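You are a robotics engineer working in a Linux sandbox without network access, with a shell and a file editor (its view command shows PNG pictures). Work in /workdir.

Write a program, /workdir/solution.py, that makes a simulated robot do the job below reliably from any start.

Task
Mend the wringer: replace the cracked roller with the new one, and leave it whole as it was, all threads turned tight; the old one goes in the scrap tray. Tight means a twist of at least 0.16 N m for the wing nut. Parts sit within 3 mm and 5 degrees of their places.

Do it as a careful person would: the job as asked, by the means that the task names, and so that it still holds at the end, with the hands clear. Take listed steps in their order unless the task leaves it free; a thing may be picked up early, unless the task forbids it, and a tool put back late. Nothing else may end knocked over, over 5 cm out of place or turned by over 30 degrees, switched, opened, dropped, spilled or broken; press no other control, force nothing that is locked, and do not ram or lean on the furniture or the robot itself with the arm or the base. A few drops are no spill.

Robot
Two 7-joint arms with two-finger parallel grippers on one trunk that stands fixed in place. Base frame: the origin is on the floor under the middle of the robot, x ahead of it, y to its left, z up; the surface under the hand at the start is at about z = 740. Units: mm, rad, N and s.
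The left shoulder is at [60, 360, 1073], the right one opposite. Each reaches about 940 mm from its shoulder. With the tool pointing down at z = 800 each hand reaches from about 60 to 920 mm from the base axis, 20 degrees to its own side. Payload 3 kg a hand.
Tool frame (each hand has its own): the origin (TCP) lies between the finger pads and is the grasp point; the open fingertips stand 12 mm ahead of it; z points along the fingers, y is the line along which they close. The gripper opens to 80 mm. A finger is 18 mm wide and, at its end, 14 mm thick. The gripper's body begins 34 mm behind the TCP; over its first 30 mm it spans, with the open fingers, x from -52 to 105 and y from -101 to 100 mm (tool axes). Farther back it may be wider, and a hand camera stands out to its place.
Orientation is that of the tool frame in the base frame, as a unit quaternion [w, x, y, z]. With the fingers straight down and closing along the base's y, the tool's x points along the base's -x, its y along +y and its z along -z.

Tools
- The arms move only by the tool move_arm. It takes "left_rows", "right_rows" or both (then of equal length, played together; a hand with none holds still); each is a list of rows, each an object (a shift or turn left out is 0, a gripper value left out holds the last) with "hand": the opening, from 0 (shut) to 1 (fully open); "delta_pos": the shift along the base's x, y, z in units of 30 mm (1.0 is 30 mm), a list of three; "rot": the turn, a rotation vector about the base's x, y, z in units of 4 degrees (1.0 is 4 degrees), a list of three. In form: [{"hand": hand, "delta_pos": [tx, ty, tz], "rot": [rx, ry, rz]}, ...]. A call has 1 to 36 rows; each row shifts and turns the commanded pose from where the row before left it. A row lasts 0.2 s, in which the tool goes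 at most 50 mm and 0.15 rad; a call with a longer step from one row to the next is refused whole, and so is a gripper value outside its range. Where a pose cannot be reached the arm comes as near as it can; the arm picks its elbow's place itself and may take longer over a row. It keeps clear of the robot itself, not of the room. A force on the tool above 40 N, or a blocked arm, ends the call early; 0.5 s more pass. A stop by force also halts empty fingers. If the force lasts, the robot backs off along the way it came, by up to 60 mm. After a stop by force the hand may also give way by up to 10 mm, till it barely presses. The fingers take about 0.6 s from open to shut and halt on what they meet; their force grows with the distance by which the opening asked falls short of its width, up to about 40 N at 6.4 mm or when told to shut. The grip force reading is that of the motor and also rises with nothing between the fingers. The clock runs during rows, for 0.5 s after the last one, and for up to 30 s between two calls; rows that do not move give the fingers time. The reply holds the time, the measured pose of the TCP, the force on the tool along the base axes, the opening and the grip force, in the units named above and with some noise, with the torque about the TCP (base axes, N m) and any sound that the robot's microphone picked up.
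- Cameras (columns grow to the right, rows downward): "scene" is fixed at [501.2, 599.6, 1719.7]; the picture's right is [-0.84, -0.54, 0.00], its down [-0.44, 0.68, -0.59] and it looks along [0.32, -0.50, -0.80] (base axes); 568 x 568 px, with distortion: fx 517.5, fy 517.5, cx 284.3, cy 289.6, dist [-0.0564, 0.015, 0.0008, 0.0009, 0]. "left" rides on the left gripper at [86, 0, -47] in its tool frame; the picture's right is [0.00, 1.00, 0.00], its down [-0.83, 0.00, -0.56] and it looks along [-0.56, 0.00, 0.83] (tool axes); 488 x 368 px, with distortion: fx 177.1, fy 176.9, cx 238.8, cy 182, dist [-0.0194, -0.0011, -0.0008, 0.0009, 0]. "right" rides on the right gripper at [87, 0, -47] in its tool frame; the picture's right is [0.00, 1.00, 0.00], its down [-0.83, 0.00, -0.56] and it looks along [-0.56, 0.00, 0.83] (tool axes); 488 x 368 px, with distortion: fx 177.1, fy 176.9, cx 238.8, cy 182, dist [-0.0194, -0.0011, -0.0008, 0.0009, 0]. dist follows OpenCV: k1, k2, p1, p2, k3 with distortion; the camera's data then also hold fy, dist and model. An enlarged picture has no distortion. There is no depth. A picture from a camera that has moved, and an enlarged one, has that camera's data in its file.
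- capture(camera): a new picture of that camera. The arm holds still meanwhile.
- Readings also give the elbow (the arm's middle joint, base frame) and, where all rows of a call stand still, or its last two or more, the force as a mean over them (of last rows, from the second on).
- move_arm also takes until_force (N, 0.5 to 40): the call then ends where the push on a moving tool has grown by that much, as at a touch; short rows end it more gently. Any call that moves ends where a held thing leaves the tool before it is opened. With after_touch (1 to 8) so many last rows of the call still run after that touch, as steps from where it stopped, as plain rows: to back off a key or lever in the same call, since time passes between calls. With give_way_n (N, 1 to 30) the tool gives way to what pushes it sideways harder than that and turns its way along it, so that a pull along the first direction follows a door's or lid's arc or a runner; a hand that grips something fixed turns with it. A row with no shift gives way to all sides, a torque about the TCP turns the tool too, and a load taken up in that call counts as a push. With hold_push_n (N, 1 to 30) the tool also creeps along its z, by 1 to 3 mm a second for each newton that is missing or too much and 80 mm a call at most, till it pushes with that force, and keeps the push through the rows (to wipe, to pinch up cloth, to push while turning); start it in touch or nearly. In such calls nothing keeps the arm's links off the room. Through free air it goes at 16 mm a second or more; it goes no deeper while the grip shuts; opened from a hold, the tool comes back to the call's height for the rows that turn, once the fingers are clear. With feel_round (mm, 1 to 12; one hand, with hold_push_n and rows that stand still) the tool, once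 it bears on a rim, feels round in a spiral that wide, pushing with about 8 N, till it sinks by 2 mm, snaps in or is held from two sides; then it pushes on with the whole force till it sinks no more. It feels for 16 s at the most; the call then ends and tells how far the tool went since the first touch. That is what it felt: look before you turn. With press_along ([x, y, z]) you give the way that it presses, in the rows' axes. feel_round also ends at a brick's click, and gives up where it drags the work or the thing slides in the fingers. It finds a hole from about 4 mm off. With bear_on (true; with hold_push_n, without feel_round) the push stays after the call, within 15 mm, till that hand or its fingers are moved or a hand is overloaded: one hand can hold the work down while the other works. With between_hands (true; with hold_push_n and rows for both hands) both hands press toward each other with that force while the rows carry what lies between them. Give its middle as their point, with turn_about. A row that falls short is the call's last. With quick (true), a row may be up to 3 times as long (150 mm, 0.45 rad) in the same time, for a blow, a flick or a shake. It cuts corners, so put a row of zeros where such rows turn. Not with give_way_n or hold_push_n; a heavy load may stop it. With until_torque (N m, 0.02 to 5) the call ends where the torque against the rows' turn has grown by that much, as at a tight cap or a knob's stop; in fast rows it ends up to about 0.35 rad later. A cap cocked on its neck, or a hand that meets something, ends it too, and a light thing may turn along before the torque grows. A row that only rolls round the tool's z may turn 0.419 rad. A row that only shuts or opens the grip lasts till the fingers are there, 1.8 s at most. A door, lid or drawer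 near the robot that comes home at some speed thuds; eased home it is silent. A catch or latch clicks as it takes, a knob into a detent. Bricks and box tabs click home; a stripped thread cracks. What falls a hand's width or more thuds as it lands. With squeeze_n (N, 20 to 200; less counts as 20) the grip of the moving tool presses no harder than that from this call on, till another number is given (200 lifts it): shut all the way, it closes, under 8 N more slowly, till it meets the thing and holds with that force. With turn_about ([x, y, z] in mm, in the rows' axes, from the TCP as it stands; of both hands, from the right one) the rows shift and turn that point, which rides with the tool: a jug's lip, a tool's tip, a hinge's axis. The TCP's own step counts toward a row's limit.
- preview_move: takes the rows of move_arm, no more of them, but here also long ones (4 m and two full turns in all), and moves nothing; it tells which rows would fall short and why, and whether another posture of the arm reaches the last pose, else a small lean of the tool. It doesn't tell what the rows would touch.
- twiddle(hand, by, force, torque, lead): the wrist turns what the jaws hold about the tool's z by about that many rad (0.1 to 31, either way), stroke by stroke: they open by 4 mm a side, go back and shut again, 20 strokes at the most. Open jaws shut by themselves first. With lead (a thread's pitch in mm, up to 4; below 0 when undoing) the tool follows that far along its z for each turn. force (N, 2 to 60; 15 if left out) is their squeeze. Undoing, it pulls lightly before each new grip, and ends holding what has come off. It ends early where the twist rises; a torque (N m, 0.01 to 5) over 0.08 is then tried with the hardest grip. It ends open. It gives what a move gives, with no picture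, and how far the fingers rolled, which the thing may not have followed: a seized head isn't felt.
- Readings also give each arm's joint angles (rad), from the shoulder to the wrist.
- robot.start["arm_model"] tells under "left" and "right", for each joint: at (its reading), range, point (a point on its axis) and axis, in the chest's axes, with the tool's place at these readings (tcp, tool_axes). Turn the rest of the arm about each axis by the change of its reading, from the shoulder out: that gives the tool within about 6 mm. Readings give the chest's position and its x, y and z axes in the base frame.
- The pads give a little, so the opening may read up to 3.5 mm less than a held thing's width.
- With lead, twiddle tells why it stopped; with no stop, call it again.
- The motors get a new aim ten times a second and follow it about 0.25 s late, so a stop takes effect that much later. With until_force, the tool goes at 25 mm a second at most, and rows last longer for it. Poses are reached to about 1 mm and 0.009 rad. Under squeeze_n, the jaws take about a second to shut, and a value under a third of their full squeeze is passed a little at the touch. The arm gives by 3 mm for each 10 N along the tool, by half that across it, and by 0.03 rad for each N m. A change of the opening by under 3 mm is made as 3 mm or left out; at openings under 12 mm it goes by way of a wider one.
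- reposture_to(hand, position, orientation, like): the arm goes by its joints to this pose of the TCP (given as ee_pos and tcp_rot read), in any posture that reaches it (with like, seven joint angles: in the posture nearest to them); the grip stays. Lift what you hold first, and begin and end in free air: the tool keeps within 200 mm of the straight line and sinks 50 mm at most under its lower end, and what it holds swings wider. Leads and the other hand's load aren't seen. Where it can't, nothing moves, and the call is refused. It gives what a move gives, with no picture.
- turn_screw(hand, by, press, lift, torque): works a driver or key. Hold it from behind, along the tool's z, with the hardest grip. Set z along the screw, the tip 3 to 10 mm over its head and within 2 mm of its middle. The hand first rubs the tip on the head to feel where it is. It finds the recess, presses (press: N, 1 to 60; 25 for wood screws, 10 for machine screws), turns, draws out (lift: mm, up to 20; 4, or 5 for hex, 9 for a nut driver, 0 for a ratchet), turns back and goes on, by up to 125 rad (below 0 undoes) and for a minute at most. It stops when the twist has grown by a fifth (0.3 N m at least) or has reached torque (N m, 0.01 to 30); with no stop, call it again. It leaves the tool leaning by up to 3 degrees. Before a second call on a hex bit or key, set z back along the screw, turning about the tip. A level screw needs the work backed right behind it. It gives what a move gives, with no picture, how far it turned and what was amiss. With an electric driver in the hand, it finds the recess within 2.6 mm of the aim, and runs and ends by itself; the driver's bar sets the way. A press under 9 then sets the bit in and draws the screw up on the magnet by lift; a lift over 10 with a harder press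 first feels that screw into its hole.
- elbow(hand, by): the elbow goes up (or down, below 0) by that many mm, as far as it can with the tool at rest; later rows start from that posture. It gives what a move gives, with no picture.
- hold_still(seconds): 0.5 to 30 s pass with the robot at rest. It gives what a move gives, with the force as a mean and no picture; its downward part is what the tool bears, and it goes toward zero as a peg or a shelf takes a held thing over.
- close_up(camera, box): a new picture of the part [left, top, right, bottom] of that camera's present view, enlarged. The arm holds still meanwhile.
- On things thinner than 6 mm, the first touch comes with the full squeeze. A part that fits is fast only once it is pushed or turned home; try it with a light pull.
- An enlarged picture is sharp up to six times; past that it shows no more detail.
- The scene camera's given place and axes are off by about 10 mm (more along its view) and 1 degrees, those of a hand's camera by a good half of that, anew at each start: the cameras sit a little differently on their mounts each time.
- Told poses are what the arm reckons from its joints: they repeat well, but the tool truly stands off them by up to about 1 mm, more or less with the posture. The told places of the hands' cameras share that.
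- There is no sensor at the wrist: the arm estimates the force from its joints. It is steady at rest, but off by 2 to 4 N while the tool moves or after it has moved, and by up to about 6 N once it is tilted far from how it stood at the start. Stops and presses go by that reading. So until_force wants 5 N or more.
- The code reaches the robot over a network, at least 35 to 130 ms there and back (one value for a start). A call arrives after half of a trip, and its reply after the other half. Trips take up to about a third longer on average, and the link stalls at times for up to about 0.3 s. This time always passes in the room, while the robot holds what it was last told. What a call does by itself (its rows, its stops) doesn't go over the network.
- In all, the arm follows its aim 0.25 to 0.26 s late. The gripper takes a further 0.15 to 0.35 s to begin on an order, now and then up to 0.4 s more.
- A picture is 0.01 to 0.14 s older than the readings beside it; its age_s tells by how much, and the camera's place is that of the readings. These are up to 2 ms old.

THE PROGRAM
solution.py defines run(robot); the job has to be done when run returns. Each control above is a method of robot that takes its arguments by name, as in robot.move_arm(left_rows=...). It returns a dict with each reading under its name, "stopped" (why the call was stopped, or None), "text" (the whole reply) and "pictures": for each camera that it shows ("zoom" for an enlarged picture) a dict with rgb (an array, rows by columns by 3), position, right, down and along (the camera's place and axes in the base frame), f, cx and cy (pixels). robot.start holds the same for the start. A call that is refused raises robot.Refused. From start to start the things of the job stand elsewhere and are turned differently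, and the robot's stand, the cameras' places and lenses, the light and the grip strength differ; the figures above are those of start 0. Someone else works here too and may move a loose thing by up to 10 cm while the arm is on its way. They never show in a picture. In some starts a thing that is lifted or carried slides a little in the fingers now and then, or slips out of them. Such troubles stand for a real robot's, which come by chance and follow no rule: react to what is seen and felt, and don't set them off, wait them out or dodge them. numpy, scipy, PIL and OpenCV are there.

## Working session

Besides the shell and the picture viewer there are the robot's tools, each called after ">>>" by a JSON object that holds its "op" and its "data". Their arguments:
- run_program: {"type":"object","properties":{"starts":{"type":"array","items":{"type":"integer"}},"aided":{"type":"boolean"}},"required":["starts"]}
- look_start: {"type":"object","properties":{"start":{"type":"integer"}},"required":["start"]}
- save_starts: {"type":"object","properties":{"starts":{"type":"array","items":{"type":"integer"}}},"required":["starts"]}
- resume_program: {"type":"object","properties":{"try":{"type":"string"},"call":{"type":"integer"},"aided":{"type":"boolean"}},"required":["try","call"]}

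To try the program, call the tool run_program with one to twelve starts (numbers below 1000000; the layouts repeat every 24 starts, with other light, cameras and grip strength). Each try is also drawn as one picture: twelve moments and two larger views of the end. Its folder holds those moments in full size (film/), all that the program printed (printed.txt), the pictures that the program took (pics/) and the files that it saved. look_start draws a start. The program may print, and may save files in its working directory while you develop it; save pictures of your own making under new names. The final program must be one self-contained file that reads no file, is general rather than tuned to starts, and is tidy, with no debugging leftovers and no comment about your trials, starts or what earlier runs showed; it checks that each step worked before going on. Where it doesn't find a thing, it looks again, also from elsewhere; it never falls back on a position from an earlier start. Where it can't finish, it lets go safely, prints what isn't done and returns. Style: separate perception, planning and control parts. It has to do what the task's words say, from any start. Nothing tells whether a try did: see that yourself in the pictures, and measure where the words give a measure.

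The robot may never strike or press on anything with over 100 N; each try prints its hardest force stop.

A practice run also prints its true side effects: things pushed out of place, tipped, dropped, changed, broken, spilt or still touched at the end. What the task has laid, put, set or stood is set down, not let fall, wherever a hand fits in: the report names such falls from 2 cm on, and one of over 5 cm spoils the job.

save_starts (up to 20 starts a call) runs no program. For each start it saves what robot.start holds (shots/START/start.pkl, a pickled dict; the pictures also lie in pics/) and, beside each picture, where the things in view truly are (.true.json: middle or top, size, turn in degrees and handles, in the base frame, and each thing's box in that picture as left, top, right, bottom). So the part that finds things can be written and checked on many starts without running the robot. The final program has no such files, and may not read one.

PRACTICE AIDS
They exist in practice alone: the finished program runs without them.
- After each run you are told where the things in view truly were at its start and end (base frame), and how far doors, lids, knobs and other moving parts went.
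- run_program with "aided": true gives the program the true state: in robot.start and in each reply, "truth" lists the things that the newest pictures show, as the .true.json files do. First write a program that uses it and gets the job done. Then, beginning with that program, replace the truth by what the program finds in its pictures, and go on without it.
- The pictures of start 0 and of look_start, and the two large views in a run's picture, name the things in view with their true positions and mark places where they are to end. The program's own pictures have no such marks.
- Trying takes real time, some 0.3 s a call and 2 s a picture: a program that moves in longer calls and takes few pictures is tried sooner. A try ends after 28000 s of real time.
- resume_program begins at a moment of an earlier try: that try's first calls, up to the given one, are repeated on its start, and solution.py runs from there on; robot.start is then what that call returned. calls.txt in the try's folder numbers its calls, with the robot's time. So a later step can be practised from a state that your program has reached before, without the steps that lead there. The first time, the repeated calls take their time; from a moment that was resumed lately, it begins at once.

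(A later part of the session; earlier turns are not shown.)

```bash
cd /workdir; cat src/6_job.py; cat harness.py build.py
```

```text
# ======================================================================================
# The job
# ======================================================================================

ATTEMPTS = 6
ON_THE_TABLE = freedom((6, 6, 2), (1, 2, 4))
NEARLY_KNOWN = freedom((3, 3, 2), (1, 1.5, 2))
TIGHT_TORQUE = 0.5


class Job:
    def __init__(self, tools):
        self.robot, self.world = Robot(tools), World()
        self.planners = {arm: Planner(arm.reach, self.world) for arm in self.robot.arms}
        self.studs = {}
        self.misses = []

    def steps(self):
        world = self.world
        return [("find the wringer", self.survey, None),
                *((f"take off the {part.name}", self.take_off, part) for part in world.built_in[:4]),
                ("put the cracked roller in the scrap tray", self.scrap, world.old_roller),
                *((f"fit the {part.name}", self.fit, part) for part in (world.new_roller, world.yoke, world.bar)),
                *((f"screw on the {nut.name}", self.screw_on, nut) for nut in world.nuts),
                *((f"tighten the {nut.name}", self.tighten, nut) for nut in world.nuts),
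                ("check the work", self.check, None)]

    def run(self):
        steps = self.steps()
        for index, (name, step, part) in enumerate(steps):
            try:
                self.persist(name, step, part)
            except Failure as failure:
                self.let_go()
                print(f"Stopped: {failure}. Not done: {'; '.join(name for name, *_ in steps[index:])}.")
                return
        print("The wringer is mended.")

    def persist(self, name, step, part):
        self.misses = []
        for _ in range(ATTEMPTS):
            try:
                return step(part) if part else step()
            except Setback as setback:
                print(f"Setback ({name}): {setback}.")
                self.back_off()
        raise Failure(f"could not {name}")

    def back_off(self):
        for arm in self.robot.arms:
            try:
                if not arm.load and arm.gap < 50:
                    arm.open(56)
                arm.rise(np.clip(self.world.table_height + 240 - arm.pose[2, 3], 0, 40))
            except Setback as setback:
                print(f"Setback (backing off): {setback}.")

    def let_go(self):
        for arm in self.robot.arms:
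            try:
                if arm.load:
                    self.park(arm)
                self.send_home(arm)
            except (Setback, Failure) as trouble:
                print(f"The {arm.name} hand could not withdraw: {trouble}.")

    # Moving about

    def obstacles(self, arm):
        return [*self.world.things(arm.load), self.robot.other(arm).hand()]

    def travel(self, arm, target):
        movers = [(arm.hand().shape, np.eye(4))] + ([(arm.load.shape, arm.grip)] if arm.load else [])
        stops = self.planners[arm].route(arm.pose, target, movers, self.obstacles(arm))
        if stops is None:
            raise Setback(f"no clear way for the {arm.name} hand")
        arm.move(*stops, step=30 if arm.load else 42)

    def send_home(self, arm):
        if separation(arm.pose, arm.reach.home) > 10:
            self.travel(arm, arm.reach.home)

    def view_from(self, arm, target, wish, points=None):
        """Brings the camera to look at a point; None if it cannot get there."""
        tool = self.planners[arm].viewpoint(arm.camera, target, wish, self.obstacles(arm))
        if tool is None:
            return None
        self.travel(arm, tool)
        return arm.look(points)

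    # Finding things

    def survey(self):
        world, wringer = self.world, Thing(self.world.whole_wringer(), None)
        wide = self.first_look(wringer)
        world.set_wringer(wringer.pose)
        found = []
        for arm in self.robot.arms:
            self.calibrate_camera(arm, wringer)
            found.append(wringer.pose)
            self.send_home(arm)
            wide.append(arm.look())
        world.set_wringer(found[0] @ from_twist(to_twist(inverse(found[0]) @ found[1]) / 2))
        world.table = TableTop(wide, world.frame)
        for part in (world.new_roller, world.tray, world.rack):
            fits = [self.fit_spotted(view, part, place_of(view.pose) + 150 * X, 380) for view in wide]
            pose, quality = max(fits, key=lambda fit: fit[1])
            if quality > GOOD_SUPPORT + 0.1:
                part.pose = pose
        for part in (world.new_roller, world.tray):
            if part.pose is None:
                self.search(part)

    def first_look(self, wringer):
        """Looks from high up till the wringer is found; gives the pictures."""
        views = []
        for x, y, tilt in ((610, 280, 8), (560, 200, 0), (640, 380, 12)):
            for arm in self.robot.arms:
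                arm.move(shift(x, arm.reach.side * y, 1130) @ turn(Y, tilt) @ DOWN)
                views.append(arm.look())
            guesses = spot_wringer(views) + spot_wringer([*views, self.robot.scene()])
            fits = [best_fit([view], wringer.shape, guesses, freedom((12, 15, 8), (0.5, 0.5, 2.5)))
                    for view in views[-2:]]
            pose, quality = max(fits, key=lambda fit: fit[1])
            if quality > GOOD_SUPPORT + 0.05:
                wringer.pose = shift(*pose[:2, 3], TABLE_HEIGHT) @ turn(Z, heading(pose))
                return views
        raise Failure("the wringer is nowhere in sight")

    def calibrate_camera(self, arm, wringer):
        side, views = arm.reach.side, []
        self.send_home(self.robot.other(arm))
        for azimuth, dip, along in ((50, 56, 115), (0, 34, -20), (-20, 62, 115), (-90, 38, 115),
                                    (-130, 66, 20), (-175, 56, 115)):
            target = transform(wringer.pose, (side * along, 0, 130))
            near = wringer.points()[np.linalg.norm(wringer.points() - target, axis=1) < 170]
            views.append(self.view_from(arm, target, (side * azimuth, dip, 220), near))
        if calibrate([view for view in views if view], wringer, arm.lens.mount) < 0.7:
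            raise Setback(f"the {arm.name} camera does not agree with itself")

    def fit_spotted(self, view, part, centre, radius):
        scenery = self.world.things(part)
        guesses = spot(view, part.kind, centre, radius, self.world.table_height, scenery)
        return best_fit([view], part.shape, guesses, ON_THE_TABLE, scenery)

    def refit(self, views, part, guesses, leeway):
        """Takes a part's pose from views, if its outline is there; tells whether it was."""
        if part.kind is NUT:
            guesses = [guess @ turn(Z, angle) for guess in guesses for angle in (0, 25, -25)]
            leeway = np.maximum(leeway, freedom(0, (0, 0, 10)))
        pose, quality = best_fit(views, part.shape, guesses, leeway, self.world.things(part))
        if quality < GOOD_SUPPORT:
            return False
        if part.pose is not None and pose[:3, 0] @ part.pose[:3, 0] < 0:
            pose = pose @ turn(Z, 180)
        part.pose, part.lost = pose, False
        return True

    def confirm(self, arm, part):
        """Looks whether a part is still about where it was, and refines its pose."""
        part.lost = not self.refit([arm.look(part.points())], part, [part.pose], NEARLY_KNOWN)
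        return not part.lost

    def search(self, part, arms=None):
        """Looks for a part round its last place, and then all over the table."""
        world = self.world
        places = [place_of(world.frame.pose) + (-40, y, 0) for y in (330, -330, 0)]
        if part.pose is not None:
            places = 2 * [place_of(part.pose)] + places
        for place, azimuth in zip(places, itertools.cycle((0, -70))):
            idle = [arm for arm in arms or self.robot.arms if not arm.load]
            arm = min(idle, key=lambda arm: np.linalg.norm(place - arm.reach.shoulder))
            if not self.robot.other(arm).load:
                self.send_home(self.robot.other(arm))
            view = self.view_from(arm, place, (arm.reach.side * azimuth, 64, 330))
            if view is None:
                continue
            for guess in spot(view, part.kind, place, 260, world.table_height, world.things(part)):
                turned = [guess @ turn(Z, angle) for angle in ((0, 60, 120) if part.kind is NUT else (0,))]
                if self.refit([arm.look(Thing(part.shape, guess).points())], part, turned, ON_THE_TABLE):
                    return
        raise Failure(f"the {part.name} is nowhere in sight")

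    # Picking and placing

    def holder(self, part):
        return next((arm for arm in self.robot.arms if arm.load is part), None)

    def approach(self, part, goal):
        """Brings the better hand over a part, and looks; gives the arm and its grasp."""
        for _ in range(4):
            if part.lost:
                self.search(part)
            plans = {arm: self.planners[arm].grasp(part, goal, self.misses) for arm in self.robot.arms}
            arm = min(plans, key=lambda arm: plans[arm][0] + 0.1 * abs(part.pose[1, 3] - arm.reach.shoulder[1]))
            _, pose, tool = plans[arm]
            if tool is None:
                raise Failure(f"no hand can take the {part.name}")
            self.send_home(self.robot.other(arm))
            self.travel(arm, raised(tool, LOOK_HEIGHT))
            arm.open(part.kind.opening)
            part.pose = pose
            if self.confirm(arm, part) and separation(part.pose, pose) < 6:
                return arm, part.pose @ inverse(pose) @ tool
        raise Setback(f"the {part.name} does not stay where it is seen")

    def close_on(self, arm, part, tool):
        """Lowers the open hand round a part, and grips it."""
        arm.settle(raised(tool, 36))
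        if arm.feel(tool) and arm.pose[2, 3] > tool[2, 3] + 2.5:
            self.misses.append(tool)
            raise Setback(f"the fingers met something beside the {part.name}")
        arm.play(arm.fingers(0))
        if not -4 < arm.gap - part.kind.width < 3:
            part.lost = True
            raise Setback(f"the fingers missed the {part.name}")

    def pick(self, part, goal=None):
        """Takes a part and lifts it clear; gives the arm that holds it."""
        if self.holder(part):
            return self.holder(part)
        arm, tool = self.approach(part, goal)
        self.close_on(arm, part, tool)
        arm.load, arm.grip = part, inverse(arm.pose) @ part.pose
        arm.grip[1, 3] = 0
        in_wringer = self.world.seat_error(part)[0] < part.kind.entry
        if arm.feel(raised(arm.pose, part.kind.entry + 18 if in_wringer else 25), 25):
            raise Setback(f"the {part.name} is stuck")
        return arm

    def inspect_grip(self, arm):
        """Measures how the load lies in the fingers."""
        part = arm.load
        view = arm.look(part.points())
        tool = view.told @ inverse(arm.told_camera)
        part.pose = tool @ arm.grip
        if part.kind is NUT:
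            guesses, leeway = [part.pose], freedom((1.5, 1, 1.5), (2, 4, 10))
        else:
            guesses = [tool @ turn(Y, angle) @ arm.grip for angle in (0, 6, -6)]
            leeway = freedom((0.1, 0.5, 2), (0.5, 3, 0.5))
        if not self.refit([view], part, guesses, leeway):
            raise Setback(f"the {part.name} does not lie in the fingers as it should")
        arm.grip = inverse(tool) @ part.pose

    def hover(self, arm, goal, height):
        """Carries the load to a height above a goal, in the way that it truly lies in the fingers."""
        self.travel(arm, raised(goal, height) @ inverse(arm.grip))
        self.inspect_grip(arm)
        arm.move(raised(goal, height) @ inverse(arm.grip), step=15)

    def lower(self, arm, goal, force=7.0):
        """Lowers the load till it bears on something; gives its height above the goal."""
        if not arm.feel(raised(goal, -7) @ inverse(arm.grip), force):
            raise Setback(f"nothing bears the {arm.load.name}")
        return arm.load.pose[2, 3] - goal[2, 3]

    def release(self, arm):
        """Lets go, draws back, and checks where the part lies."""
        part = arm.load
        arm.open(min(part.kind.opening, 58))
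        arm.rise(LOOK_HEIGHT)
        if not self.confirm(arm, part):
            self.search(part)

    def park(self, arm):
        part, tried = arm.load, []
        for _ in range(3):
            goal = self.planners[arm].parking(part, arm.grip, tried)
            if goal is None:
                break
            self.hover(arm, goal, 30)
            if self.lower(arm, goal) < 5:
                return self.release(arm)
            arm.rise(30)
            tried.append(goal)
        raise Failure(f"no room on the table for the {part.name}")

    def arrival(self, arm, goal):
        pose = self.planners[arm].arrival(arm.load, arm.grip, goal)[1]
        if pose is None:
            self.park(arm)
            raise Setback("the part has to be gripped anew")
        return pose

    # The steps

    def take_off(self, part):
        if part.lost:
            self.search(part)
        if self.holder(part) or part.pose[2, 3] > self.world.table_height + 45:
            on_stud = part.kind is NUT and not self.holder(part) and self.world.seat_error(part)[0] < 10
            self.park(self.unscrew(part) if on_stud else self.pick(part))

    def scrap(self, roller):
        tray = self.world.tray
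        arm = self.pick(roller, raised(tray.pose, 4 + roller.kind.foot))
        watcher = self.robot.other(arm)
        for _ in range(3):
            seen_at, goal = tray.pose, self.arrival(arm, raised(tray.pose, 4 + roller.kind.foot))
            self.hover(arm, goal, 70)
            view = self.view_from(watcher, place_of(tray.pose), (60 * arm.reach.side, 48, 380), tray.points())
            if not (view and self.refit([view], tray, [tray.pose], NEARLY_KNOWN)):
                self.search(tray)
            if separation(tray.pose, seen_at) < 6 and angle_between(tray.pose[:3, 0], seen_at[:3, 0]) < 2.5:
                break
        else:
            raise Setback("the scrap tray does not stay where it is seen")
        self.send_home(watcher)
        arm.move(raised(goal, 35) @ inverse(arm.grip), step=15)
        if self.lower(arm, goal) > 7:
            raise Setback("the cracked roller came down on the tray's rim")
        self.release(arm)
        if not self.world.in_tray(roller):
            raise Setback("the cracked roller is not in the tray")

    def sight_load(self, arm):
        """Measures with the other hand's camera how the hovering load stands to the wringer."""
        part, watcher, world = arm.load, self.robot.other(arm), self.world
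        side, views = watcher.reach.side, []
        target = transform(world.frame.pose, (side * 112, 0, 160))
        near = transform(world.frame.pose, [(side * x, y, z) for x in (30, 160) for y in (-40, 40) for z in (80, 215)])
        for azimuth, dip in ((-25, 36), (-85, 40)):
            view = self.view_from(watcher, target, (heading(world.frame.pose) - 90 + side * azimuth, dip, 210), near)
            if view:
                view.mount = Mount(view.mount.pose)
                views.append(view)
        others = world.things(part, world.frame)
        cameras = {view.mount: freedom(1.5, 0.2) for view in views}
        align(views, [world.frame], cameras, 2, [part, *others])
        part.pose, quality = best_fit(views, part.shape, [part.pose], freedom((3, 0.8, 1), (0.3, 0.5, 0.25)),
                                      [world.frame, *others])
        if quality < GOOD_SUPPORT or support(views, [world.frame], [part, *others]) < GOOD_SUPPORT:
            part.pose = arm.pose @ arm.grip
            raise Setback(f"the {part.name} cannot be made out over the wringer")
        arm.grip = inverse(arm.pose) @ part.pose

    def fit(self, part):
        world = self.world
        if part.lost:
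            self.search(part)
        if self.holder(part) or max(world.seat_error(part)) > 2.5:
            self.insert(self.pick(part, world.seat_of(part)))
        if max(world.seat_error(part)) > 2.5:
            raise Setback(f"the {part.name} does not sit in its place")

    def insert(self, arm):
        part, entry = arm.load, arm.load.kind.entry
        goal = self.arrival(arm, self.world.seat_of(part))
        self.hover(arm, goal, entry + 18)
        self.sight_load(arm)
        for x, y in ((0, 0), (0.9, 0), (-0.9, 0), (0, 0.9), (0, -0.9)):
            aim = shift(*self.world.frame.pose[:3, :3] @ (x, y, 0)) @ goal
            arm.settle(raised(aim, entry + 3) @ inverse(arm.grip), 130)
            height = self.lower(arm, aim)
            if 2.5 < height < entry - 20:
                height = self.lower(arm, aim, 10)
            if height < 2.5:
                return self.release(arm)
            arm.rise(entry + 4 - height)
        raise Setback(f"the {part.name} does not go in")

    # Wing nuts

    def nut_arm(self, nut):
        return self.robot.left if nut.seat[0, 3] > 0 else self.robot.right

    def nut_grasp(self, nut, twist, height=0.0):
        """The upright tool pose on a nut's hub that has this twist."""
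        return self.nut_arm(nut).reach.twisted(shift(*place_of(nut.pose) + (NUT.grip_height + height) * Z) @ DOWN, twist)

    def take_hold(self, nut, way):
        """Measures a nut on its stud from two sides and grips it for turning one way (1 undoes).

        Gives the angle of the first stroke.
        """
        arm = self.nut_arm(nut)
        sense = way * arm.reach.side
        self.send_home(self.robot.other(arm))
        self.travel(arm, self.nut_grasp(nut, 90 * sense, 55))
        arm.open(NUT.opening)
        views = [arm.look(nut.points())]
        arm.play(arm.roll_rows(-180 * way) + REST)
        views.append(arm.look(nut.points()))
        guesses = [nut.pose @ turn(Z, angle) for angle in (0, 60, 120)]
        if not self.refit(views, nut, guesses, freedom((1, 1, 2), (0.3, 0.3, 10))):
            nut.lost = True
            raise Setback(f"the {nut.name} is not seen on its stud")
        self.studs.setdefault(nut, place_of(nut.pose))
        stroke = 50 + (way * (tool_yaw(self.nut_grasp(nut, 90 * sense)) - heading(nut.pose)) - 50) % 180
        self.close_on(arm, nut, self.nut_grasp(nut, (90 - stroke) * sense))
        return stroke

    def stroke(self, nut, angle, step=23.0, **until):
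        """Turns the gripped nut along its thread; tells whether the torque in `until` ended that."""
        arm = self.nut_arm(nut)
        start = arm.reach.twist(arm.pose)
        stopped = arm.play(arm.roll_rows(angle, THREAD_PITCH, step), **until)
        turned = arm.reach.side * (arm.reach.twist(arm.pose) - start)
        nut.pose = nut.pose @ turn(Z, turned) @ shift(z=THREAD_PITCH * turned / 360)
        return stopped

    def regrip(self, nut, way):
        """Opens, goes back half a turn and grips again."""
        arm = self.nut_arm(nut)
        arm.play(arm.fingers(NUT.opening) + arm.roll_rows(-180 * way))
        target = self.nut_grasp(nut, arm.reach.twist(arm.pose))
        off = separation(arm.pose, target) > 0.6
        arm.play((arm.rows_along([target]) if off else []) + arm.fingers(0))
        if not -4 < arm.gap - NUT.width < 3:
            nut.lost = True
            raise Setback(f"the fingers missed the {nut.name}")

    def nut_height(self, nut):
        return nut.pose[2, 3] - self.world.seat_of(nut)[2, 3]

    def unscrew(self, nut):
        """Undoes a nut till it comes off; gives the arm that holds it."""
        arm, angle = self.nut_arm(nut), self.take_hold(nut, 1)
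        while self.nut_height(nut) < NUT.entry + 3:
            self.stroke(nut, angle)
            grip = inverse(arm.pose) @ nut.pose
            if self.nut_height(nut) > NUT.entry - 1.5 and not arm.is_anchored():
                arm.load, arm.grip = nut, grip
                arm.rise(25)
                return arm
            self.regrip(nut, 1)
            angle = 180
        raise Setback(f"the {nut.name} does not come off")

    def screw_on(self, nut):
        """Sets a nut on its stud and turns it till the thread has caught."""
        seat = make_pose(self.studs[nut], np.eye(3))
        arm = self.pick(nut, seat)
        if arm is not self.nut_arm(nut):
            raise Failure(f"the {nut.name} is in the wrong hand")
        sense = -arm.reach.side
        tool = arm.reach.twisted(seat @ DOWN, -135 * sense)
        goal = seat @ turn(Z, heading(tool @ arm.grip))
        self.hover(arm, goal, NUT.entry + 16)
        arm.settle(raised(goal, NUT.entry + 3) @ inverse(arm.grip))
        if abs(self.lower(arm, goal, 6) - NUT.entry) > 2.5:
            raise Setback(f"the {nut.name} is not on the stud's tip")
        offset = (place_of(nut.pose) - place_of(arm.pose)).tolist()
        rows = int(np.ceil(270 / 8)) * [{"delta_pos": [0, 0, -1.5 / 34 / ROW_MM], "rot": [0, 0, -270 / 34 / ROW_DEGREES]}]
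        arm.play(rows, turn_about=offset)
        pose = nut.pose
        if not arm.is_anchored():
            raise Setback(f"the thread of the {nut.name} did not catch")
        arm.open(NUT.opening)
        nut.pose = shift(*self.studs[nut][:2], pose[2, 3]) @ turn(Z, heading(pose))
        arm.rise(40)

    def tighten(self, nut):
        arm, angle = self.nut_arm(nut), self.take_hold(nut, -1)
        while self.nut_height(nut) > -3:
            step = 23 if self.nut_height(nut) > 1.5 else 6
            if self.stroke(nut, -angle, step, until_torque=TIGHT_TORQUE):
                break
            self.regrip(nut, -1)
            angle = 180
        self.robot.call("hold_still", seconds=0.5)
        twist = arm.reading("ft_torque")[2]
        arm.open(NUT.opening)
        self.robot.call("hold_still", seconds=0.5)
        twist -= arm.reading("ft_torque")[2]
        arm.rise(55)
        if not self.confirm(arm, nut) or self.nut_height(nut) > 1.5 or twist < 0.3:
            raise Setback(f"the {nut.name} is not tight yet")

    def check(self):
        for arm in self.robot.arms:
            self.send_home(arm)


def run(robot):
    Job(robot).run()


# ---- development harness (not part of the final program) ----
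import sys, pickle, time, traceback, os
from PIL import Image
np.set_printoptions(precision=1,suppress=True,linewidth=200)
RESUME=None
_S={'calls':0,'pic':0,'truth':{}}
def _f(p): return f"[{p[0,3]:.1f} {p[1,3]:.1f} {p[2,3]:.1f}|{heading(p):.1f} p{np.degrees(np.arcsin(p[2,0])):.1f} r{np.degrees(np.arcsin(p[2,1])):.1f}]"
def _overlay(v,things,scenery):
    im=np.clip(np.exp(v.colours)-30,0,255).astype(np.uint8)
    for e in visible_edges([v],things,scenery):
        s=e.spreads(.3); o,c=e.match(s)
        for p,oo,cc,ss in zip(e.pixels,o,c,s):
            cv2.circle(im,tuple(map(int,np.round(p*16))),12,(0,255,255) if cc>0 and abs(oo)<ss else (255,0,255),-1,cv2.LINE_AA,4)
    return im[::-1,::-1]
_call=Robot.call
def _logcall(self,tool,**a):
    r=_call(self,tool,**a); _S['calls']+=1
    for t in r.get('truth') or []: _S['truth'].setdefault(t['name'],{})[t['centre'][1]>_S.get('y0',0) if t['name']=='wing nut' else 0]=t
    if tool=='move_arm':
        h='left' if 'left_rows' in a else 'right'; arm=getattr(self,h); ex=''
        for ln in r['text'].split('\n'):
            if 'sound' in ln or 'heard' in ln or 'reach' in ln: ex+=' !!'+ln[:110]
        print(f"  .{_S['calls']} t{r['time_s']:.0f} {h[0]} n{len(a[h+'_rows'])} {place_of(arm.pose)} y{tool_yaw(arm.pose):.1f} F{arm.reading('force')} Tz{arm.reading('ft_torque')[2]:.2f} g{arm.gap} j7={arm.reading('joint angles')[6]:.2f} {(r['stopped'] or '')[:150]}{ex}")
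    if tool=='hold_still': print('  . still',r['left_ft_torque'][2],r['right_ft_torque'][2])
    return r
Robot.call=_logcall
_bf=best_fit
def best_fit(views,shape,guesses,leeway,scenery=()):
    t0=time.process_time(); p,q=_bf(views,shape,guesses,leeway,scenery); _S['pic']+=1; n=_S['pic']
    name={id(k.shape):nm for nm,k in (('roller',NEW_ROLLER),('yoke',YOKE),('bar',BAR),('nut',NUT),('tray',TRAY),('rack',RACK))}.get(id(shape),'wringer')
    who=sys._getframe(1).f_code.co_name; who=sys._getframe(2).f_code.co_name if who=='refit' else who
    if p is not None:
        print(f"  fit{n} {who} {name} q={q:.2f} {_f(p)} from {_f(guesses[0])} n{len(guesses)} {time.process_time()-t0:.1f}s")
        if who not in('calibrate','fit_spotted','first_look') or q<0.6 and name=='wringer':
            Image.fromarray(np.concatenate([_overlay(v,[Thing(shape,p)],scenery) for v in views],1)).save(f'fit{n}.jpg',quality=90)
            def light(v):
                w=object.__new__(View); w.__dict__.update(v.__dict__); w.colours=v.colours.astype(np.float16); w.hands=[(t.shape.prisms,t.pose) for t in v.hands]; w.mount=v.mount.pose; return w.__dict__
            pickle.dump(([light(v) for v in views],name,guesses,leeway,[(t.shape.prisms,t.pose) for t in scenery],p,q),open(f'fit{n}.pkl','wb'))
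    return p,q
_cal=calibrate
def calibrate(views,wringer,mount):
    q=_cal(views,wringer,mount); print(f'CAL q={q:.2f}',_f(wringer.pose),np.round(to_twist(mount.pose),2).tolist()); return q
def _state(job):
    w=job.world
    return dict(calls=_S['calls'],poses=[t.pose for t in _all(w)],table=w.table and w.table.__dict__,mounts=[a.lens.mount.pose for a in job.robot.arms],
                studs=[job.studs.get(n) for n in w.nuts],start=_S['start'])
def _all(w): return [w.frame,*w.built_in,w.new_roller,w.tray,w.rack]
_persist=Job.persist
def _logpersist(self,name,step,part):
    k=[s[0] for s in self.steps()].index(name)
    if RESUME and k<RESUME[1]: return
    if STOP and k>=STOP: return
    print(f"STEP {k} {name} call {_S['calls']} t={self.robot.readings['time_s']}")
    if k: pickle.dump(_state(self),open(f'state{k}.pkl','wb'))
    _persist(self,name,step,part)
    _S['y0']=self.world.frame.pose[1,3]
    if part is not None:
        nm='wing nut' if part.kind is NUT else part.name
        print('   done',_f(part.pose),'truth',[(t['centre'],t['yaw'],t['tilt']) for t in _S['truth'].get(nm,{}).values()])
Job.persist=_logpersist
STOP=None
def run(robot):
    out=sys.stdout; sys.stdout=open('log.txt','w',buffering=1)
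    try:
        if RESUME:
            st=pickle.load(open(f'/workdir/runs/{RESUME[0]}/state{RESUME[1]}.pkl','rb')); now=dict(robot.start)
            class P:
                start=st['start']
                def __getattr__(s,k): return getattr(robot,k)
            job=Job(P()); job.robot.readings.update(now); _S['calls']=st['calls']; _S['start']=st['start']
            for t,p in zip(_all(job.world),st['poses']): t.pose=p
            job.world.table=object.__new__(TableTop); job.world.table.__dict__.update(st['table'])
            for a,m in zip(job.robot.arms,st['mounts']): a.lens.mount.pose=m
            job.studs={n:s for n,s in zip(job.world.nuts,st['studs']) if s is not None}
        else:
            _S['start']=dict(robot.start); job=Job(robot)
        job.run()
    except Exception:
        traceback.print_exc(file=sys.stdout); print('CRASH')
    sys.stdout=out
    for ln in open('log.txt'):
        if ln.startswith(('Setback','Stopped','The ','CRASH')): print(ln.rstrip()[:200])
import sys,glob
s=''.join(open(f).read() for f in sorted(glob.glob('/workdir/src/[0-9]*.py')))
a=sys.argv[1:]
if a[:1]!=['final']:
    h=open('/workdir/harness.py').read()
    for x in a:
        k,v=x.split('=')
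        if k=='resume':
            d,n=v.split(':'); h=h.replace('RESUME=None',f'RESUME=({d!r},{n})')
            import pickle; print('resume at call',pickle.load(open(f'/workdir/runs/{d}/state{n}.pkl','rb'))['calls'])
        if k=='stop': h=h.replace('STOP=None',f'STOP={v}')
    s+=h
open('/workdir/solution.py','w').write(s); compile(s,'solution.py','exec'); print(len(s.split('\n')),'lines')
```

```bash
cd /workdir; python3 build.py; cat t2.py; cat dev.py
```

```text
1549 lines
# offline planning check on all layouts
exec(open('/workdir/dev.py').read())
class T0(TableTop):
    def __init__(s,c):
        s.grid=level_grid(c,900,740,6); g=s.grid-[c[0],c[1],0]
        s.top=np.uint8((g[...,0]>-210)&(g[...,0]<300)&(abs(g[...,1])<670)); s.sides=(c[1]-670,c[1]+670)
def fmt(p): return f"({p[0,3]:.0f},{p[1,3]:.0f},{heading(p):.0f})"
for s in map(int,sys.argv[1:]) if sys.argv[1:] else range(24):
    t0=time.time(); L=layout(s); w=World(); c=L['pressure bar']['centre']; w.set_wringer(shift(c[0],c[1],740)@turn(Z,90)); w.table=T0(c)
    t=L['new roller']; w.new_roller.pose=shift(*t['centre'])@turn(Z,t['yaw']); t=L['scrap']; w.tray.pose=shift(*t['top'][:2],740)@turn(Z,t['yaw']); w.rack.pose=shift(c[0]+38,c[1]+318,740)
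    P={h:Planner(Reach(np.array([60,sg*360.,1073])),w) for h,sg in (('l',1),('r',-1))}
    out=f'{s} {c[:2]} '
    def pick(part,goal):
        pl={h:P[h].grasp(part,goal) for h in P}; h=min(pl,key=lambda h:pl[h][0]+0.1*abs(part.pose[1,3]-P[h].reach.shoulder[1])); cost,pose,tool=pl[h]
        if tool is None: return h,None,'NONE'
        g=inverse(tool)@pose
        return h,g,f"{h}{cost:.0f}[o{g[0,3]:.0f} t{angle_between(tool[:3,2],-Z):.0f}]"
    for part in w.built_in[:4]:
        h,g,d=pick(part,None); p=P[h].parking(part,g); out+=f'{part.name[:1] if part.kind is NUT else part.name.split()[1]}:{d}{fmt(p) if p is not None else "NOPARK"} '; part.pose=p
    goal=raised(w.tray.pose,26); h,g,d=pick(w.old_roller,goal); out+='old:'+d+' '; w.old_roller.pose=goal
    for part in (w.new_roller,w.yoke,w.bar,*w.nuts):
        h,g,d=pick(part,w.seat_of(part)); out+=d+' '; part.pose=w.seat_of(part)
    print(out,'%.0fs'%(time.time()-t0),flush=True)
import pickle, sys, glob, time, json
from PIL import Image
for _f in sorted(glob.glob('/workdir/src/[0-9]*.py')): exec(compile(open(_f).read(),_f,'exec'))
np.set_printoptions(precision=2,suppress=True,linewidth=200)
def tool_of(l,h):
    w,x,y,z=l[h+'_tcp_rot']; return make_pose(l[h+'_ee_pos'],Rotation.from_quat([x,y,z,w]).as_matrix())
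def _fing(gap):
    g=gap/2
    return Shape([box((-52,38),(-101,101),(-64,-34))]+[prism([(g+1,12),(g+1,-34),(g+34,-34),(g+30,-14),(g+18,12)],(-10,10),turn(Z,90*s)@turn(X,90)) for s in (1,-1)])
def loadview(f,mount,h):
    d=pickle.load(open(f,'rb')); l=d[2]
    v=View(d[0],mount,[Thing(_fing(l[h+'_finger_gap']),tool_of(l,h))]); v.name=f; v.l=l; v.truth=d[1].get('truth'); return v
def overlay(v,things,scenery=(),sc=1,rot=True):
    im=np.clip(np.exp(v.colours)-30,0,255).astype(np.uint8); im=cv2.resize(im,None,fx=sc,fy=sc,interpolation=cv2.INTER_CUBIC)
    for e in visible_edges([v],things,scenery):
        s=e.spreads(.3); o,c=e.match(s)
        for p,oo,cc,ss in zip(e.pixels,o,c,s):
            q=np.round(((p+.5)*sc-.5)*16).astype(int)
            cv2.circle(im,tuple(map(int,q)),12,(0,255,255) if cc>0 and abs(oo)<ss else (255,0,255),-1,cv2.LINE_AA,4)
    return np.ascontiguousarray(im[::-1,::-1]) if rot else im
def montage(ims,cols,out):
    h=max(i.shape[0] for i in ims); w=max(i.shape[1] for i in ims); M=np.zeros((h*((len(ims)+cols-1)//cols),w*cols,3),np.uint8)
    for k,i in enumerate(ims): M[h*(k//cols):h*(k//cols)+i.shape[0],w*(k%cols):w*(k%cols)+i.shape[1]]=i
    Image.fromarray(M).save(out)
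def layout(s):
    th={}
    for c in ['scene','left','right']:
        for t in json.load(open(f'/workdir/shots/{s%24}/pics/000_{c}.true.json'))['things']: th[t['name']]=t
    return th
```

>>> {"op": "run_program", "data": {"starts": [25], "aided": true}}

```text
start 25: the program ran to its end; ended at 229 s after 117 calls; force stops 0; side effects: none; picture: runs/014_start25/film.png
truly, at the start (base frame, mm): new roller middle [595.0, 209.0, 762.0], turned 73.0 degrees; bearing yoke middle [720.0, 0.0, 875.0], turned -90.0 degrees; pressure bar middle [720.0, 0.0, 906.0], turned -90.0 degrees; wing nut middle [720.0, 134.0, 926.0], turned -90.0 degrees; wing nut middle [720.0, -134.0, 926.0], turned -90.0 degrees; cracked roller middle [720.0, 0.0, 844.0], turned -90.0 degrees; scrap top [790.0, -268.0, 744.0], turned 19.0 degrees
truly, at the end (base frame, mm): new roller middle [588.0, 211.0, 762.0], turned 73.0 degrees; bearing yoke middle [720.0, 0.0, 875.0], turned -90.0 degrees; pressure bar middle [720.0, 0.0, 906.0], turned -90.0 degrees; wing nut middle [661.0, 249.0, 749.0], turned 3.0 degrees; wing nut middle [720.0, -134.0, 926.0], turned -90.0 degrees; cracked roller middle [720.0, 0.0, 844.0], turned -90.0 degrees; scrap top [790.0, -268.0, 744.0], turned 19.0 degrees; scrap tray middle [790.0, -268.0, 752.0], turned 19.0 degrees
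truly, parts that move: wringer crank turns from 0 (shut) to 360 (open) degrees: 0 at the start, 0 to 0 on the way, 0 at the end
Setback (take off the left wing nut): the left wing nut slipped out of the fingers.
Stopped: the left wing nut is nowhere in sight. Not done: take off the left wing nut; take off the right wing nut; take off the pressure bar; take off the bearing yoke; put the cracked roller in the s
```

```bash
cd /workdir; cut -c1-210 runs/014_start25/log.txt
```

```text
STEP 0 find the wringer call 0 t=0.0
  .1 t2 l n6 [ 609.7  279.8 1129.3] y0.2 F[0.2 0.4 1.5] Tz0.14 g79.9 j7=0.14 
  .3 t4 r n3 [ 609.2 -279.9 1130.1] y-0.1 F[-0.4  0.1 -0.9] Tz0.05 g79.9 j7=0.14 
  fit1 first_look wringer q=0.82 [725.9 -0.9 747.9|89.7 p0.3 r-0.3] from [702.5 0.0 740.0|91.1 p0.0 r0.0] n4 0.8s
  fit2 first_look wringer q=0.80 [715.5 1.1 748.2|90.2 p-0.0 r0.3] from [702.5 0.0 740.0|91.1 p0.0 r0.0] n4 1.0s
  .6 t8 r n7 [ 560.9 -399.7 1090.2] y0.1 F[ 0.1  0.4 -0.4] Tz0.01 g79.9 j7=-0.07 
  .7 t11 l n11 [ 703.2   84.5 1005.6] y49.8 F[-0.3 -0.9  0.2] Tz-0.04 g79.9 j7=1.30 
  .9 t14 l n12 [640.1 -21.5 980.8] y-0.2 F[ 0.  -0.1 -0.2] Tz0.26 g79.9 j7=0.93 
  .11 t17 l n9 [ 704.9  121.3 1008.9] y-19.9 F[-0.7  1.3  0.7] Tz-0.02 g79.9 j7=0.08 
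  .13 t20 l n15 [724.7 192.3 987.1] y-89.9 F[-0.1  0.6 -0.2] Tz0.28 g79.9 j7=-1.41 
  .15 t24 l n12 [ 734.8   30.1 1010.2] y-129.8 F[0.  1.2 0.9] Tz0.16 g79.9 j7=-1.57 
  .17 t26 l n10 [ 763.1  118.6 1004.8] y-175.1 F[-1.   0.9 -0.7] Tz0.16 g79.9 j7=-2.53 
  fit3 calibrate wringer q=0.83 [722.9 2.8 751.1|89.8 p0.5 r0.4] from [725.9 -0.9 740.0|89.7 p0.0 r0.0] n1 0.3s
  fit4 calibrate wringer q=0.86 [719.8 -0.3 753.0|90.1 p0.6 r-0.7] from [725.9 -0.9 740.0|89.7 p0.0 r0.0] n1 0.3s
  fit5 calibrate wringer q=0.90 [724.7 -1.5 750.9|89.8 p0.5 r-0.5] from [725.9 -0.9 740.0|89.7 p0.0 r0.0] n1 0.6s
  fit6 calibrate wringer q=0.88 [719.7 -0.3 753.5|90.1 p-0.5 r-0.6] from [725.9 -0.9 740.0|89.7 p0.0 r0.0] n1 0.4s
  fit7 calibrate wringer q=0.84 [716.2 -3.0 752.4|89.7 p-0.4 r-0.4] from [725.9 -0.9 740.0|89.7 p0.0 r0.0] n1 0.4s
  fit8 calibrate wringer q=0.89 [716.1 1.5 754.4|89.9 p-0.6 r0.5] from [725.9 -0.9 740.0|89.7 p0.0 r0.0] n1 0.5s
CAL q=0.86 [720.1 0.7 739.8|89.9 p0.0 r0.0] [4.18, -8.39, 8.63, 0.36, -0.56, -0.38]
  .19 t36 l n27 [ 559.6  398.8 1089.2] y-0.1 F[ 1.3 -0.2  1.2] Tz0.04 g79.9 j7=-0.08 
  .21 t40 r n12 [ 695.7  -85.7 1003.6] y-49.9 F[-0.2  1.2 -0.4] Tz-0.08 g79.9 j7=1.30 
  .23 t43 r n12 [635.   20.3 979.8] y-0.0 F[ 2.2 -0.8  1.5] Tz0.09 g79.9 j7=0.95 
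  .25 t46 r n9 [ 698.2 -122.5 1007.8] y19.8 F[ 0.1  0.  -0.7] Tz-0.07 g79.9 j7=0.08 
  .27 t49 r n15 [ 719.9 -191.8  986.2] y89.9 F[-0.6 -0.2  1.2] Tz-0.01 g79.9 j7=-1.41 
  .29 t52 r n12 [ 728.8  -30.2 1008.4] y129.9 F[ 0.2 -0.2 -0.2] Tz0.00 g79.9 j7=-1.56 
  .31 t55 r n10 [ 758.  -117.5 1003.9] y175.2 F[ 0.   0.8 -0.9] Tz-0.10 g79.9 j7=-2.52 
  fit9 calibrate wringer q=0.89 [717.6 3.9 750.1|90.2 p0.2 r0.4] from [720.1 0.7 739.8|89.9 p0.0 r0.0] n1 0.3s
  fit10 calibrate wringer q=0.89 [713.6 1.0 748.4|90.3 p-0.2 r0.0] from [720.1 0.7 739.8|89.9 p0.0 r0.0] n1 0.3s
  fit11 calibrate wringer q=0.90 [716.5 0.5 749.3|90.3 p-0.1 r0.2] from [720.1 0.7 739.8|89.9 p0.0 r0.0] n1 0.6s
  fit12 calibrate wringer q=0.88 [718.4 -4.8 749.0|90.2 p0.0 r-0.2] from [720.1 0.7 739.8|89.9 p0.0 r0.0] n1 0.4s
  fit13 calibrate wringer q=0.91 [720.1 -2.2 750.3|90.2 p-0.2 r-0.4] from [720.1 0.7 739.8|89.9 p0.0 r0.0] n1 0.4s
  fit14 calibrate wringer q=0.91 [721.9 -1.6 750.3|90.2 p0.1 r-0.1] from [720.1 0.7 739.8|89.9 p0.0 r0.0] n1 0.5s
CAL q=0.89 [719.3 0.0 741.3|90.1 p0.0 r0.0] [-1.86, -3.73, 8.55, -0.29, 0.1, 0.22]
  .33 t66 r n27 [ 560.9 -400.5 1090.7] y-0.2 F[0.6 0.8 0. ] Tz-0.07 g79.9 j7=-0.07 
  fit15 fit_spotted roller q=0.93 [593.9 209.5 762.9|72.5 p-0.1 r-0.0] from [594.0 208.2 762.5|72.2 p0.0 r0.0] n3 0.2s
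  fit16 fit_spotted roller q=0.90 [591.7 203.4 764.5|73.0 p-1.6 r-0.2] from [573.4 194.4 762.5|86.6 p0.0 r0.0] n3 0.2s
  fit17 fit_spotted roller q=0.91 [594.1 209.8 762.4|72.6 p0.0 r-0.0] from [593.5 203.8 762.5|72.2 p0.0 r0.0] n3 0.2s
  fit18 fit_spotted roller q=0.37 [813.4 -233.3 762.5|166.5 p0.8 r-0.4] from [746.5 -286.0 762.5|0.0 p0.0 r0.0] n3 0.2s
  fit19 fit_spotted tray q=0.38 [1113.1 384.1 740.5|56.4 p-0.7 r0.3] from [595.0 221.2 740.5|92.3 p0.0 r0.0] n3 0.4s
  fit20 fit_spotted tray q=0.87 [788.3 -267.6 740.0|18.2 p0.1 r0.6] from [790.4 -264.6 740.5|23.1 p0.0 r0.0] n3 0.3s
  fit21 fit_spotted tray q=0.41 [1090.2 337.5 742.6|62.5 p-3.4 r0.3] from [1134.5 360.8 740.5|34.6 p0.0 r0.0] n3 0.3s
  fit22 fit_spotted tray q=0.75 [790.6 -269.1 740.1|20.0 p-0.2 r-0.1] from [791.5 -265.0 740.5|23.1 p0.0 r0.0] n3 0.3s
  fit23 fit_spotted rack q=0.82 [759.1 323.4 741.8|-0.3 p0.0 r0.1] from [757.0 319.2 740.5|0.0 p0.0 r0.0] n3 0.2s
  fit24 fit_spotted rack q=0.39 [582.0 -395.7 740.6|88.8 p1.0 r-0.2] from [576.4 -350.6 740.5|160.0 p0.0 r0.0] n3 0.2s
  fit25 fit_spotted rack q=0.81 [759.9 322.7 740.5|0.1 p0.1 r0.0] from [760.5 318.8 740.5|0.0 p0.0 r0.0] n3 0.2s
  fit26 fit_spotted rack q=0.48 [581.5 -348.5 739.3|179.3 p1.1 r-0.2] from [573.5 -343.0 740.5|160.0 p0.0 r0.0] n3 0.2s
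STEP 1 take off the left wing nut call 34 t=65.6
  .35 t77 l n11 [719.7 134.3 984.8] y26.2 F[1.1 1.5 1.2] Tz0.01 g79.9 j7=0.90 
  .36 t79 l n1 [719.6 134.4 984.8] y26.2 F[1.  1.5 1. ] Tz0.00 g54.0 j7=0.90 
  .38 t81 l n9 [719.8 134.3 984.3] y-153.8 F[0.7 0.2 0.2] Tz0.12 g54.0 j7=-2.04 
  fit27 take_hold nut q=0.77 [720.2 134.6 925.7|89.5 p0.7 r0.3] from [719.8 134.3 926.6|90.0 p0.0 r0.0] n9 2.1s
  .40 t86 l n9 [720.9 134.3 965.7] y-90.5 F[-1.1  0.2  1.3] Tz0.09 g54.0 j7=-1.01 
  .41 t87 l n3 [719.5 134.4 965. ] y-90.6 F[-1.3  1.   1.4] Tz0.06 g54.0 j7=-1.01 
  .42 t88 l n3 [720.5 135.  964.9] y-90.6 F[-0.8  0.6  1.7] Tz-0.01 g54.0 j7=-1.01 
  .43 t90 l n3 [720.5 135.  964.9] y-90.6 F[-0.8  0.5  1.4] Tz-0.01 g54.0 j7=-1.01 
  .44 t91 l n3 [719.7 134.3 965.7] y-90.2 F[0.3 0.9 0.9] Tz0.12 g54.0 j7=-1.00 
  .45 t92 l n3 [720.2 134.5 965.7] y-90.6 F[0.7 1.  1.5] Tz0.06 g54.0 j7=-1.01 
  .46 t95 l n10 [720.3 134.  929.2] y-90.6 F[0.9 1.4 2.8] Tz0.26 g54.0 j7=-1.00 
  .47 t96 l n1 [720.3 134.  929.3] y-90.6 F[0.6 1.5 2.8] Tz0.26 g17.0 j7=-1.00 
  .48 t99 l n6 [720.3 134.1 929.5] y26.2 F[0.1 0.9 2.3] Tz0.20 g16.1 j7=0.90 
  .49 t102 l n9 [720.4 134.1 930.2] y-154.5 F[-1.5  0.   1.3] Tz0.00 g54.0 j7=-2.03 
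  .50 t103 l n2 [720.8 134.1 930.5] y-154.0 F[ 0.1 -2.7  1. ] Tz0.02 g16.1 j7=-2.02 
  .51 t106 l n8 [719.7 133.8 931.2] y26.6 F[-2.2 -2.4  0.2] Tz0.10 g16.1 j7=0.90 
  .52 t109 l n9 [720.3 134.7 930. ] y-153.9 F[-0.4  0.6 -0.6] Tz0.16 g54.0 j7=-2.02 
  .53 t111 l n1 [720.7 134.2 930. ] y-153.9 F[ 1.2 -1.4 -0.5] Tz0.06 g16.1 j7=-2.02 
  .54 t114 l n8 [719.9 133.9 930.5] y26.2 F[ 0.9 -2.2 -0.3] Tz0.16 g16.1 j7=0.91 
  .55 t117 l n9 [719.8 134.1 932.2] y-154.1 F[0.7 0.4 1.1] Tz0.01 g54.0 j7=-2.02 
  .56 t119 l n2 [721.2 134.7 930.9] y-153.9 F[ 4.5 -0.5  1.1] Tz0.05 g16.1 j7=-2.02 
  .57 t121 l n8 [719.3 133.7 931.1] y26.2 F[-4.2 -0.2  0.8] Tz0.13 g16.1 j7=0.90 
  .58 t125 l n9 [720.5 135.3 930.6] y-153.9 F[0.6 0.5 0. ] Tz0.22 g54.0 j7=-2.03 
  .59 t128 l n2 [720.2 134.  931.2] y-153.9 F[-0.5  0.8 -0.2] Tz0.15 g16.1 j7=-2.03 
  .60 t130 l n8 [720.5 134.  931.7] y26.2 F[ 0.  -0.4 -0.1] Tz0.06 g16.1 j7=0.88 
  .61 t134 l n9 [720.5 133.7 931.7] y-153.8 F[-0.1  0.6  1.2] Tz0.23 g54.0 j7=-2.03 
  .62 t135 l n2 [720.2 134.1 932.6] y-153.8 F[ 2.  -1.4  0.8] Tz0.21 g16.1 j7=-2.03 
  .63 t137 l n8 [720.3 133.9 933.4] y26.5 F[ 2.  -0.6  1.8] Tz0.07 g16.1 j7=0.89 
  .64 t140 l n9 [720.1 135.3 933.6] y-154.2 F[2.1 1.2 1.8] Tz0.02 g54.0 j7=-2.04 
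  .65 t142 l n2 [720.3 134.  932.5] y-154.0 F[2.3 1.  1.9] Tz0.03 g16.1 j7=-2.04 
  .66 t144 l n8 [720.4 134.  933. ] y26.4 F[0.5 0.8 2.3] Tz0.08 g16.1 j7=0.88 
  .67 t147 l n9 [720.  134.  933.5] y-154.3 F[0.9 0.6 0.2] Tz-0.18 g54.0 j7=-2.04 
  .68 t148 l n2 [720.7 134.4 933.4] y-153.9 F[ 3.7 -2.1  0.1] Tz0.00 g16.1 j7=-2.03 
  .69 t151 l n8 [719.9 134.1 934.2] y26.6 F[-2.2 -1.9  0.4] Tz0.04 g16.1 j7=0.89 
  .70 t154 l n9 [720.3 135.  934.3] y-154.1 F[-0.1  0.7  0.7] Tz-0.13 g54.0 j7=-2.03 
  .71 t156 l n1 [720.4 134.2 934.4] y-153.9 F[ 1.6 -2.1  0.6] Tz0.11 g16.1 j7=-2.03 
  .72 t158 l n8 [719.9 134.1 935.1] y26.5 F[-2.1 -1.  -0.8] Tz0.19 g16.1 j7=0.89 
  .73 t161 l n9 [720.7 135.1 935.1] y-154.0 F[-0.8  2.5  0.4] Tz-0.13 g54.0 j7=-2.03 
  .74 t163 l n2 [720.3 134.1 934.2] y-153.8 F[ 0.1 -1.3  0.6] Tz0.03 g16.1 j7=-2.03 
  .75 t165 l n8 [720.2 134.3 935. ] y26.4 F[ 3.1 -3.6  1.1] Tz0.01 g16.1 j7=0.89 
  .76 t168 l n9 [720.2 134.8 935.6] y-153.9 F[-1.2 -0.3  1. ] Tz0.13 g54.0 j7=-2.04 
  .77 t170 l n1 [720.  133.9 935.4] y-153.8 F[-0.4 -0.1  0.6] Tz0.03 g16.1 j7=-2.04 
  .78 t172 l n8 [720.5 134.3 936.2] y26.3 F[ 5.2 -0.5  0.3] Tz-0.02 g16.1 j7=0.88 
  .79 t173 l n2 [720.5 134.3 936.2] y26.6 F[ 5.3  0.2 -4. ] Tz-0.01 g16.1 j7=0.88 
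  .80 t174 l n1 [720.5 134.3 936.2] y26.6 F[3.9 1.1 0.5] Tz0.02 g16.1 j7=0.88 
  .81 t177 l n9 [719.6 134.2 935.6] y-154.3 F[0.2 0.7 2.7] Tz0.07 g54.0 j7=-2.04 
  .82 t178 l n2 [720.2 134.1 936. ] y-154.0 F[ 2.3 -3.1  2.1] Tz0.12 g16.1 j7=-2.04 
  .83 t180 l n8 [720.2 134.5 936.5] y26.5 F[-0.3  1.3  2.7] Tz0.20 g16.1 j7=0.89 
  .84 t182 l n2 [720.2 134.4 940.6] y26.3 F[ 0.5  0.5 -0.1] Tz-0.09 g16.1 j7=0.89 
  .85 t183 l n3 [720.2 134.4 965.2] y26.3 F[ 0.8  0.7 -0.4] Tz-0.07 g16.1 j7=0.88 
  .86 t185 l n17 [674.2 299.6 894.9] y19.3 F[-0.1 -1.1  2.8] Tz0.04 g0.0 j7=0.52 stopped in row 8 (left hand): the held thing left the tool; the commanded pose is now the measured one !!heard: thud
Setback (take off the left wing nut): the left wing nut slipped out of the fingers.
  .87 t186 l n1 [674.6 299.6 894.9] y19.5 F[ 0.5 -0.6  2.2] Tz0.05 g55.7 j7=0.52 
  .88 t188 l n4 [674.1 299.6 934.4] y19.5 F[-0.7  0.8  0.9] Tz0.13 g55.7 j7=0.50 
  .89 t189 r n2 [ 560.9 -400.4 1090.8] y-0.2 F[-0.1 -0.4  0.8] Tz-0.12 g79.9 j7=-0.07 
  .90 t191 l n9 [ 612.9  298.5 1141.7] y-0.1 F[ 0.2 -0.4 -0.4] Tz-0.01 g55.7 j7=0.12 
  fit28 search nut q=0.45 [643.5 250.8 751.8|170.7 p0.8 r1.5] from [648.2 247.6 751.5|140.0 p0.0 r0.0] n9 0.8s
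  fit29 search nut q=0.41 [714.2 154.5 752.0|155.6 p-0.8 r0.1] from [694.2 173.6 751.5|120.0 p0.0 r0.0] n9 0.6s
  fit30 search nut q=0.21 [545.9 103.0 751.1|-62.1 p-0.1 r-1.5] from [528.2 105.6 751.5|140.0 p0.0 r0.0] n9 0.8s
  .95 t198 l n12 [ 652.   356.8 1141.7] y-70.1 F[ 0.3 -0.1  0.4] Tz0.06 g55.7 j7=-1.12 
  fit31 search nut q=0.45 [645.4 252.9 751.0|-177.5 p0.6 r0.6] from [646.2 253.6 751.5|140.0 p0.0 r0.0] n9 0.7s
  fit32 search nut q=0.45 [712.3 155.4 752.8|-149.7 p1.2 r0.7] from [708.2 177.6 751.5|120.0 p0.0 r0.0] n9 0.6s
  fit33 search nut q=0.39 [548.0 150.1 752.0|73.2 p-0.1 r-0.2] from [530.2 165.6 751.5|40.0 p0.0 r0.0] n9 0.7s
  .100 t204 l n12 [618.6 328.9 990.1] y-0.0 F[-0.4  0.  -0.4] Tz0.11 g55.7 j7=0.08 
  fit34 search nut q=0.31 [648.4 249.0 751.7|-160.7 p-0.1 r-0.1] from [649.7 248.4 751.5|160.0 p0.0 r0.0] n9 0.8s
  fit35 search nut q=0.41 [685.3 55.2 754.6|-174.5 p1.7 r-0.1] from [661.7 70.4 751.5|140.0 p0.0 r0.0] n9 0.6s
  fit36 search nut q=0.22 [556.9 87.8 752.2|114.3 p1.2 r-0.5] from [531.7 102.4 751.5|140.0 p0.0 r0.0] n9 0.7s
  .105 t210 l n7 [ 559.7  400.5 1090.4] y0.2 F[0.5 0.2 1. ] Tz0.09 g55.7 j7=-0.07 
  .106 t213 r n13 [ 654.6 -394.3  986. ] y69.8 F[ 0.1  0.7 -0.2] Tz0.07 g79.9 j7=-1.10 
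  fit37 search nut q=0.36 [708.6 -345.9 753.1|-161.1 p-0.5 r-0.0] from [701.7 -367.6 751.5|60.0 p0.0 r0.0] n9 0.8s
  fit38 search nut q=0.41 [737.0 -162.2 752.2|70.0 p-2.8 r0.2] from [747.7 -167.6 751.5|40.0 p0.0 r0.0] n9 0.7s
  fit39 search nut q=0.38 [667.0 -343.8 751.1|122.2 p-0.6 r-0.7] from [649.7 -353.6 751.5|0.0 p0.0 r0.0] n9 0.9s
  .111 t220 r n13 [ 559.9 -400.4 1089.7] y0.1 F[ 0.3  1.3 -0.3] Tz-0.04 g79.9 j7=-0.08 
  .112 t223 l n13 [618.7  -1.3 990.6] y0.1 F[-1.   0.   0.8] Tz-0.07 g55.7 j7=0.65 
  fit40 search nut q=0.46 [644.3 -285.2 752.6|108.0 p-2.1 r-0.6] from [665.7 -271.6 751.5|0.0 p0.0 r0.0] n9 0.6s
  fit41 search nut q=0.36 [659.6 248.8 751.6|-170.4 p-4.5 r-0.1] from [649.7 242.4 751.5|160.0 p0.0 r0.0] n9 0.8s
  fit42 search nut q=0.38 [688.9 -251.9 750.1|-167.8 p-0.8 r0.9] from [691.7 -257.6 751.5|160.0 p0.0 r0.0] n9 0.5s
  .117 t229 l n13 [ 560.   400.6 1089.5] y-0.2 F[0.3 0.  1.7] Tz0.04 g55.7 j7=-0.08 
Stopped: the left wing nut is nowhere in sight. Not done: take off the left wing nut; take off the right wing nut; take off the pressure bar; take off the bearing yoke; put the cracked roller in the scrap tray;
```

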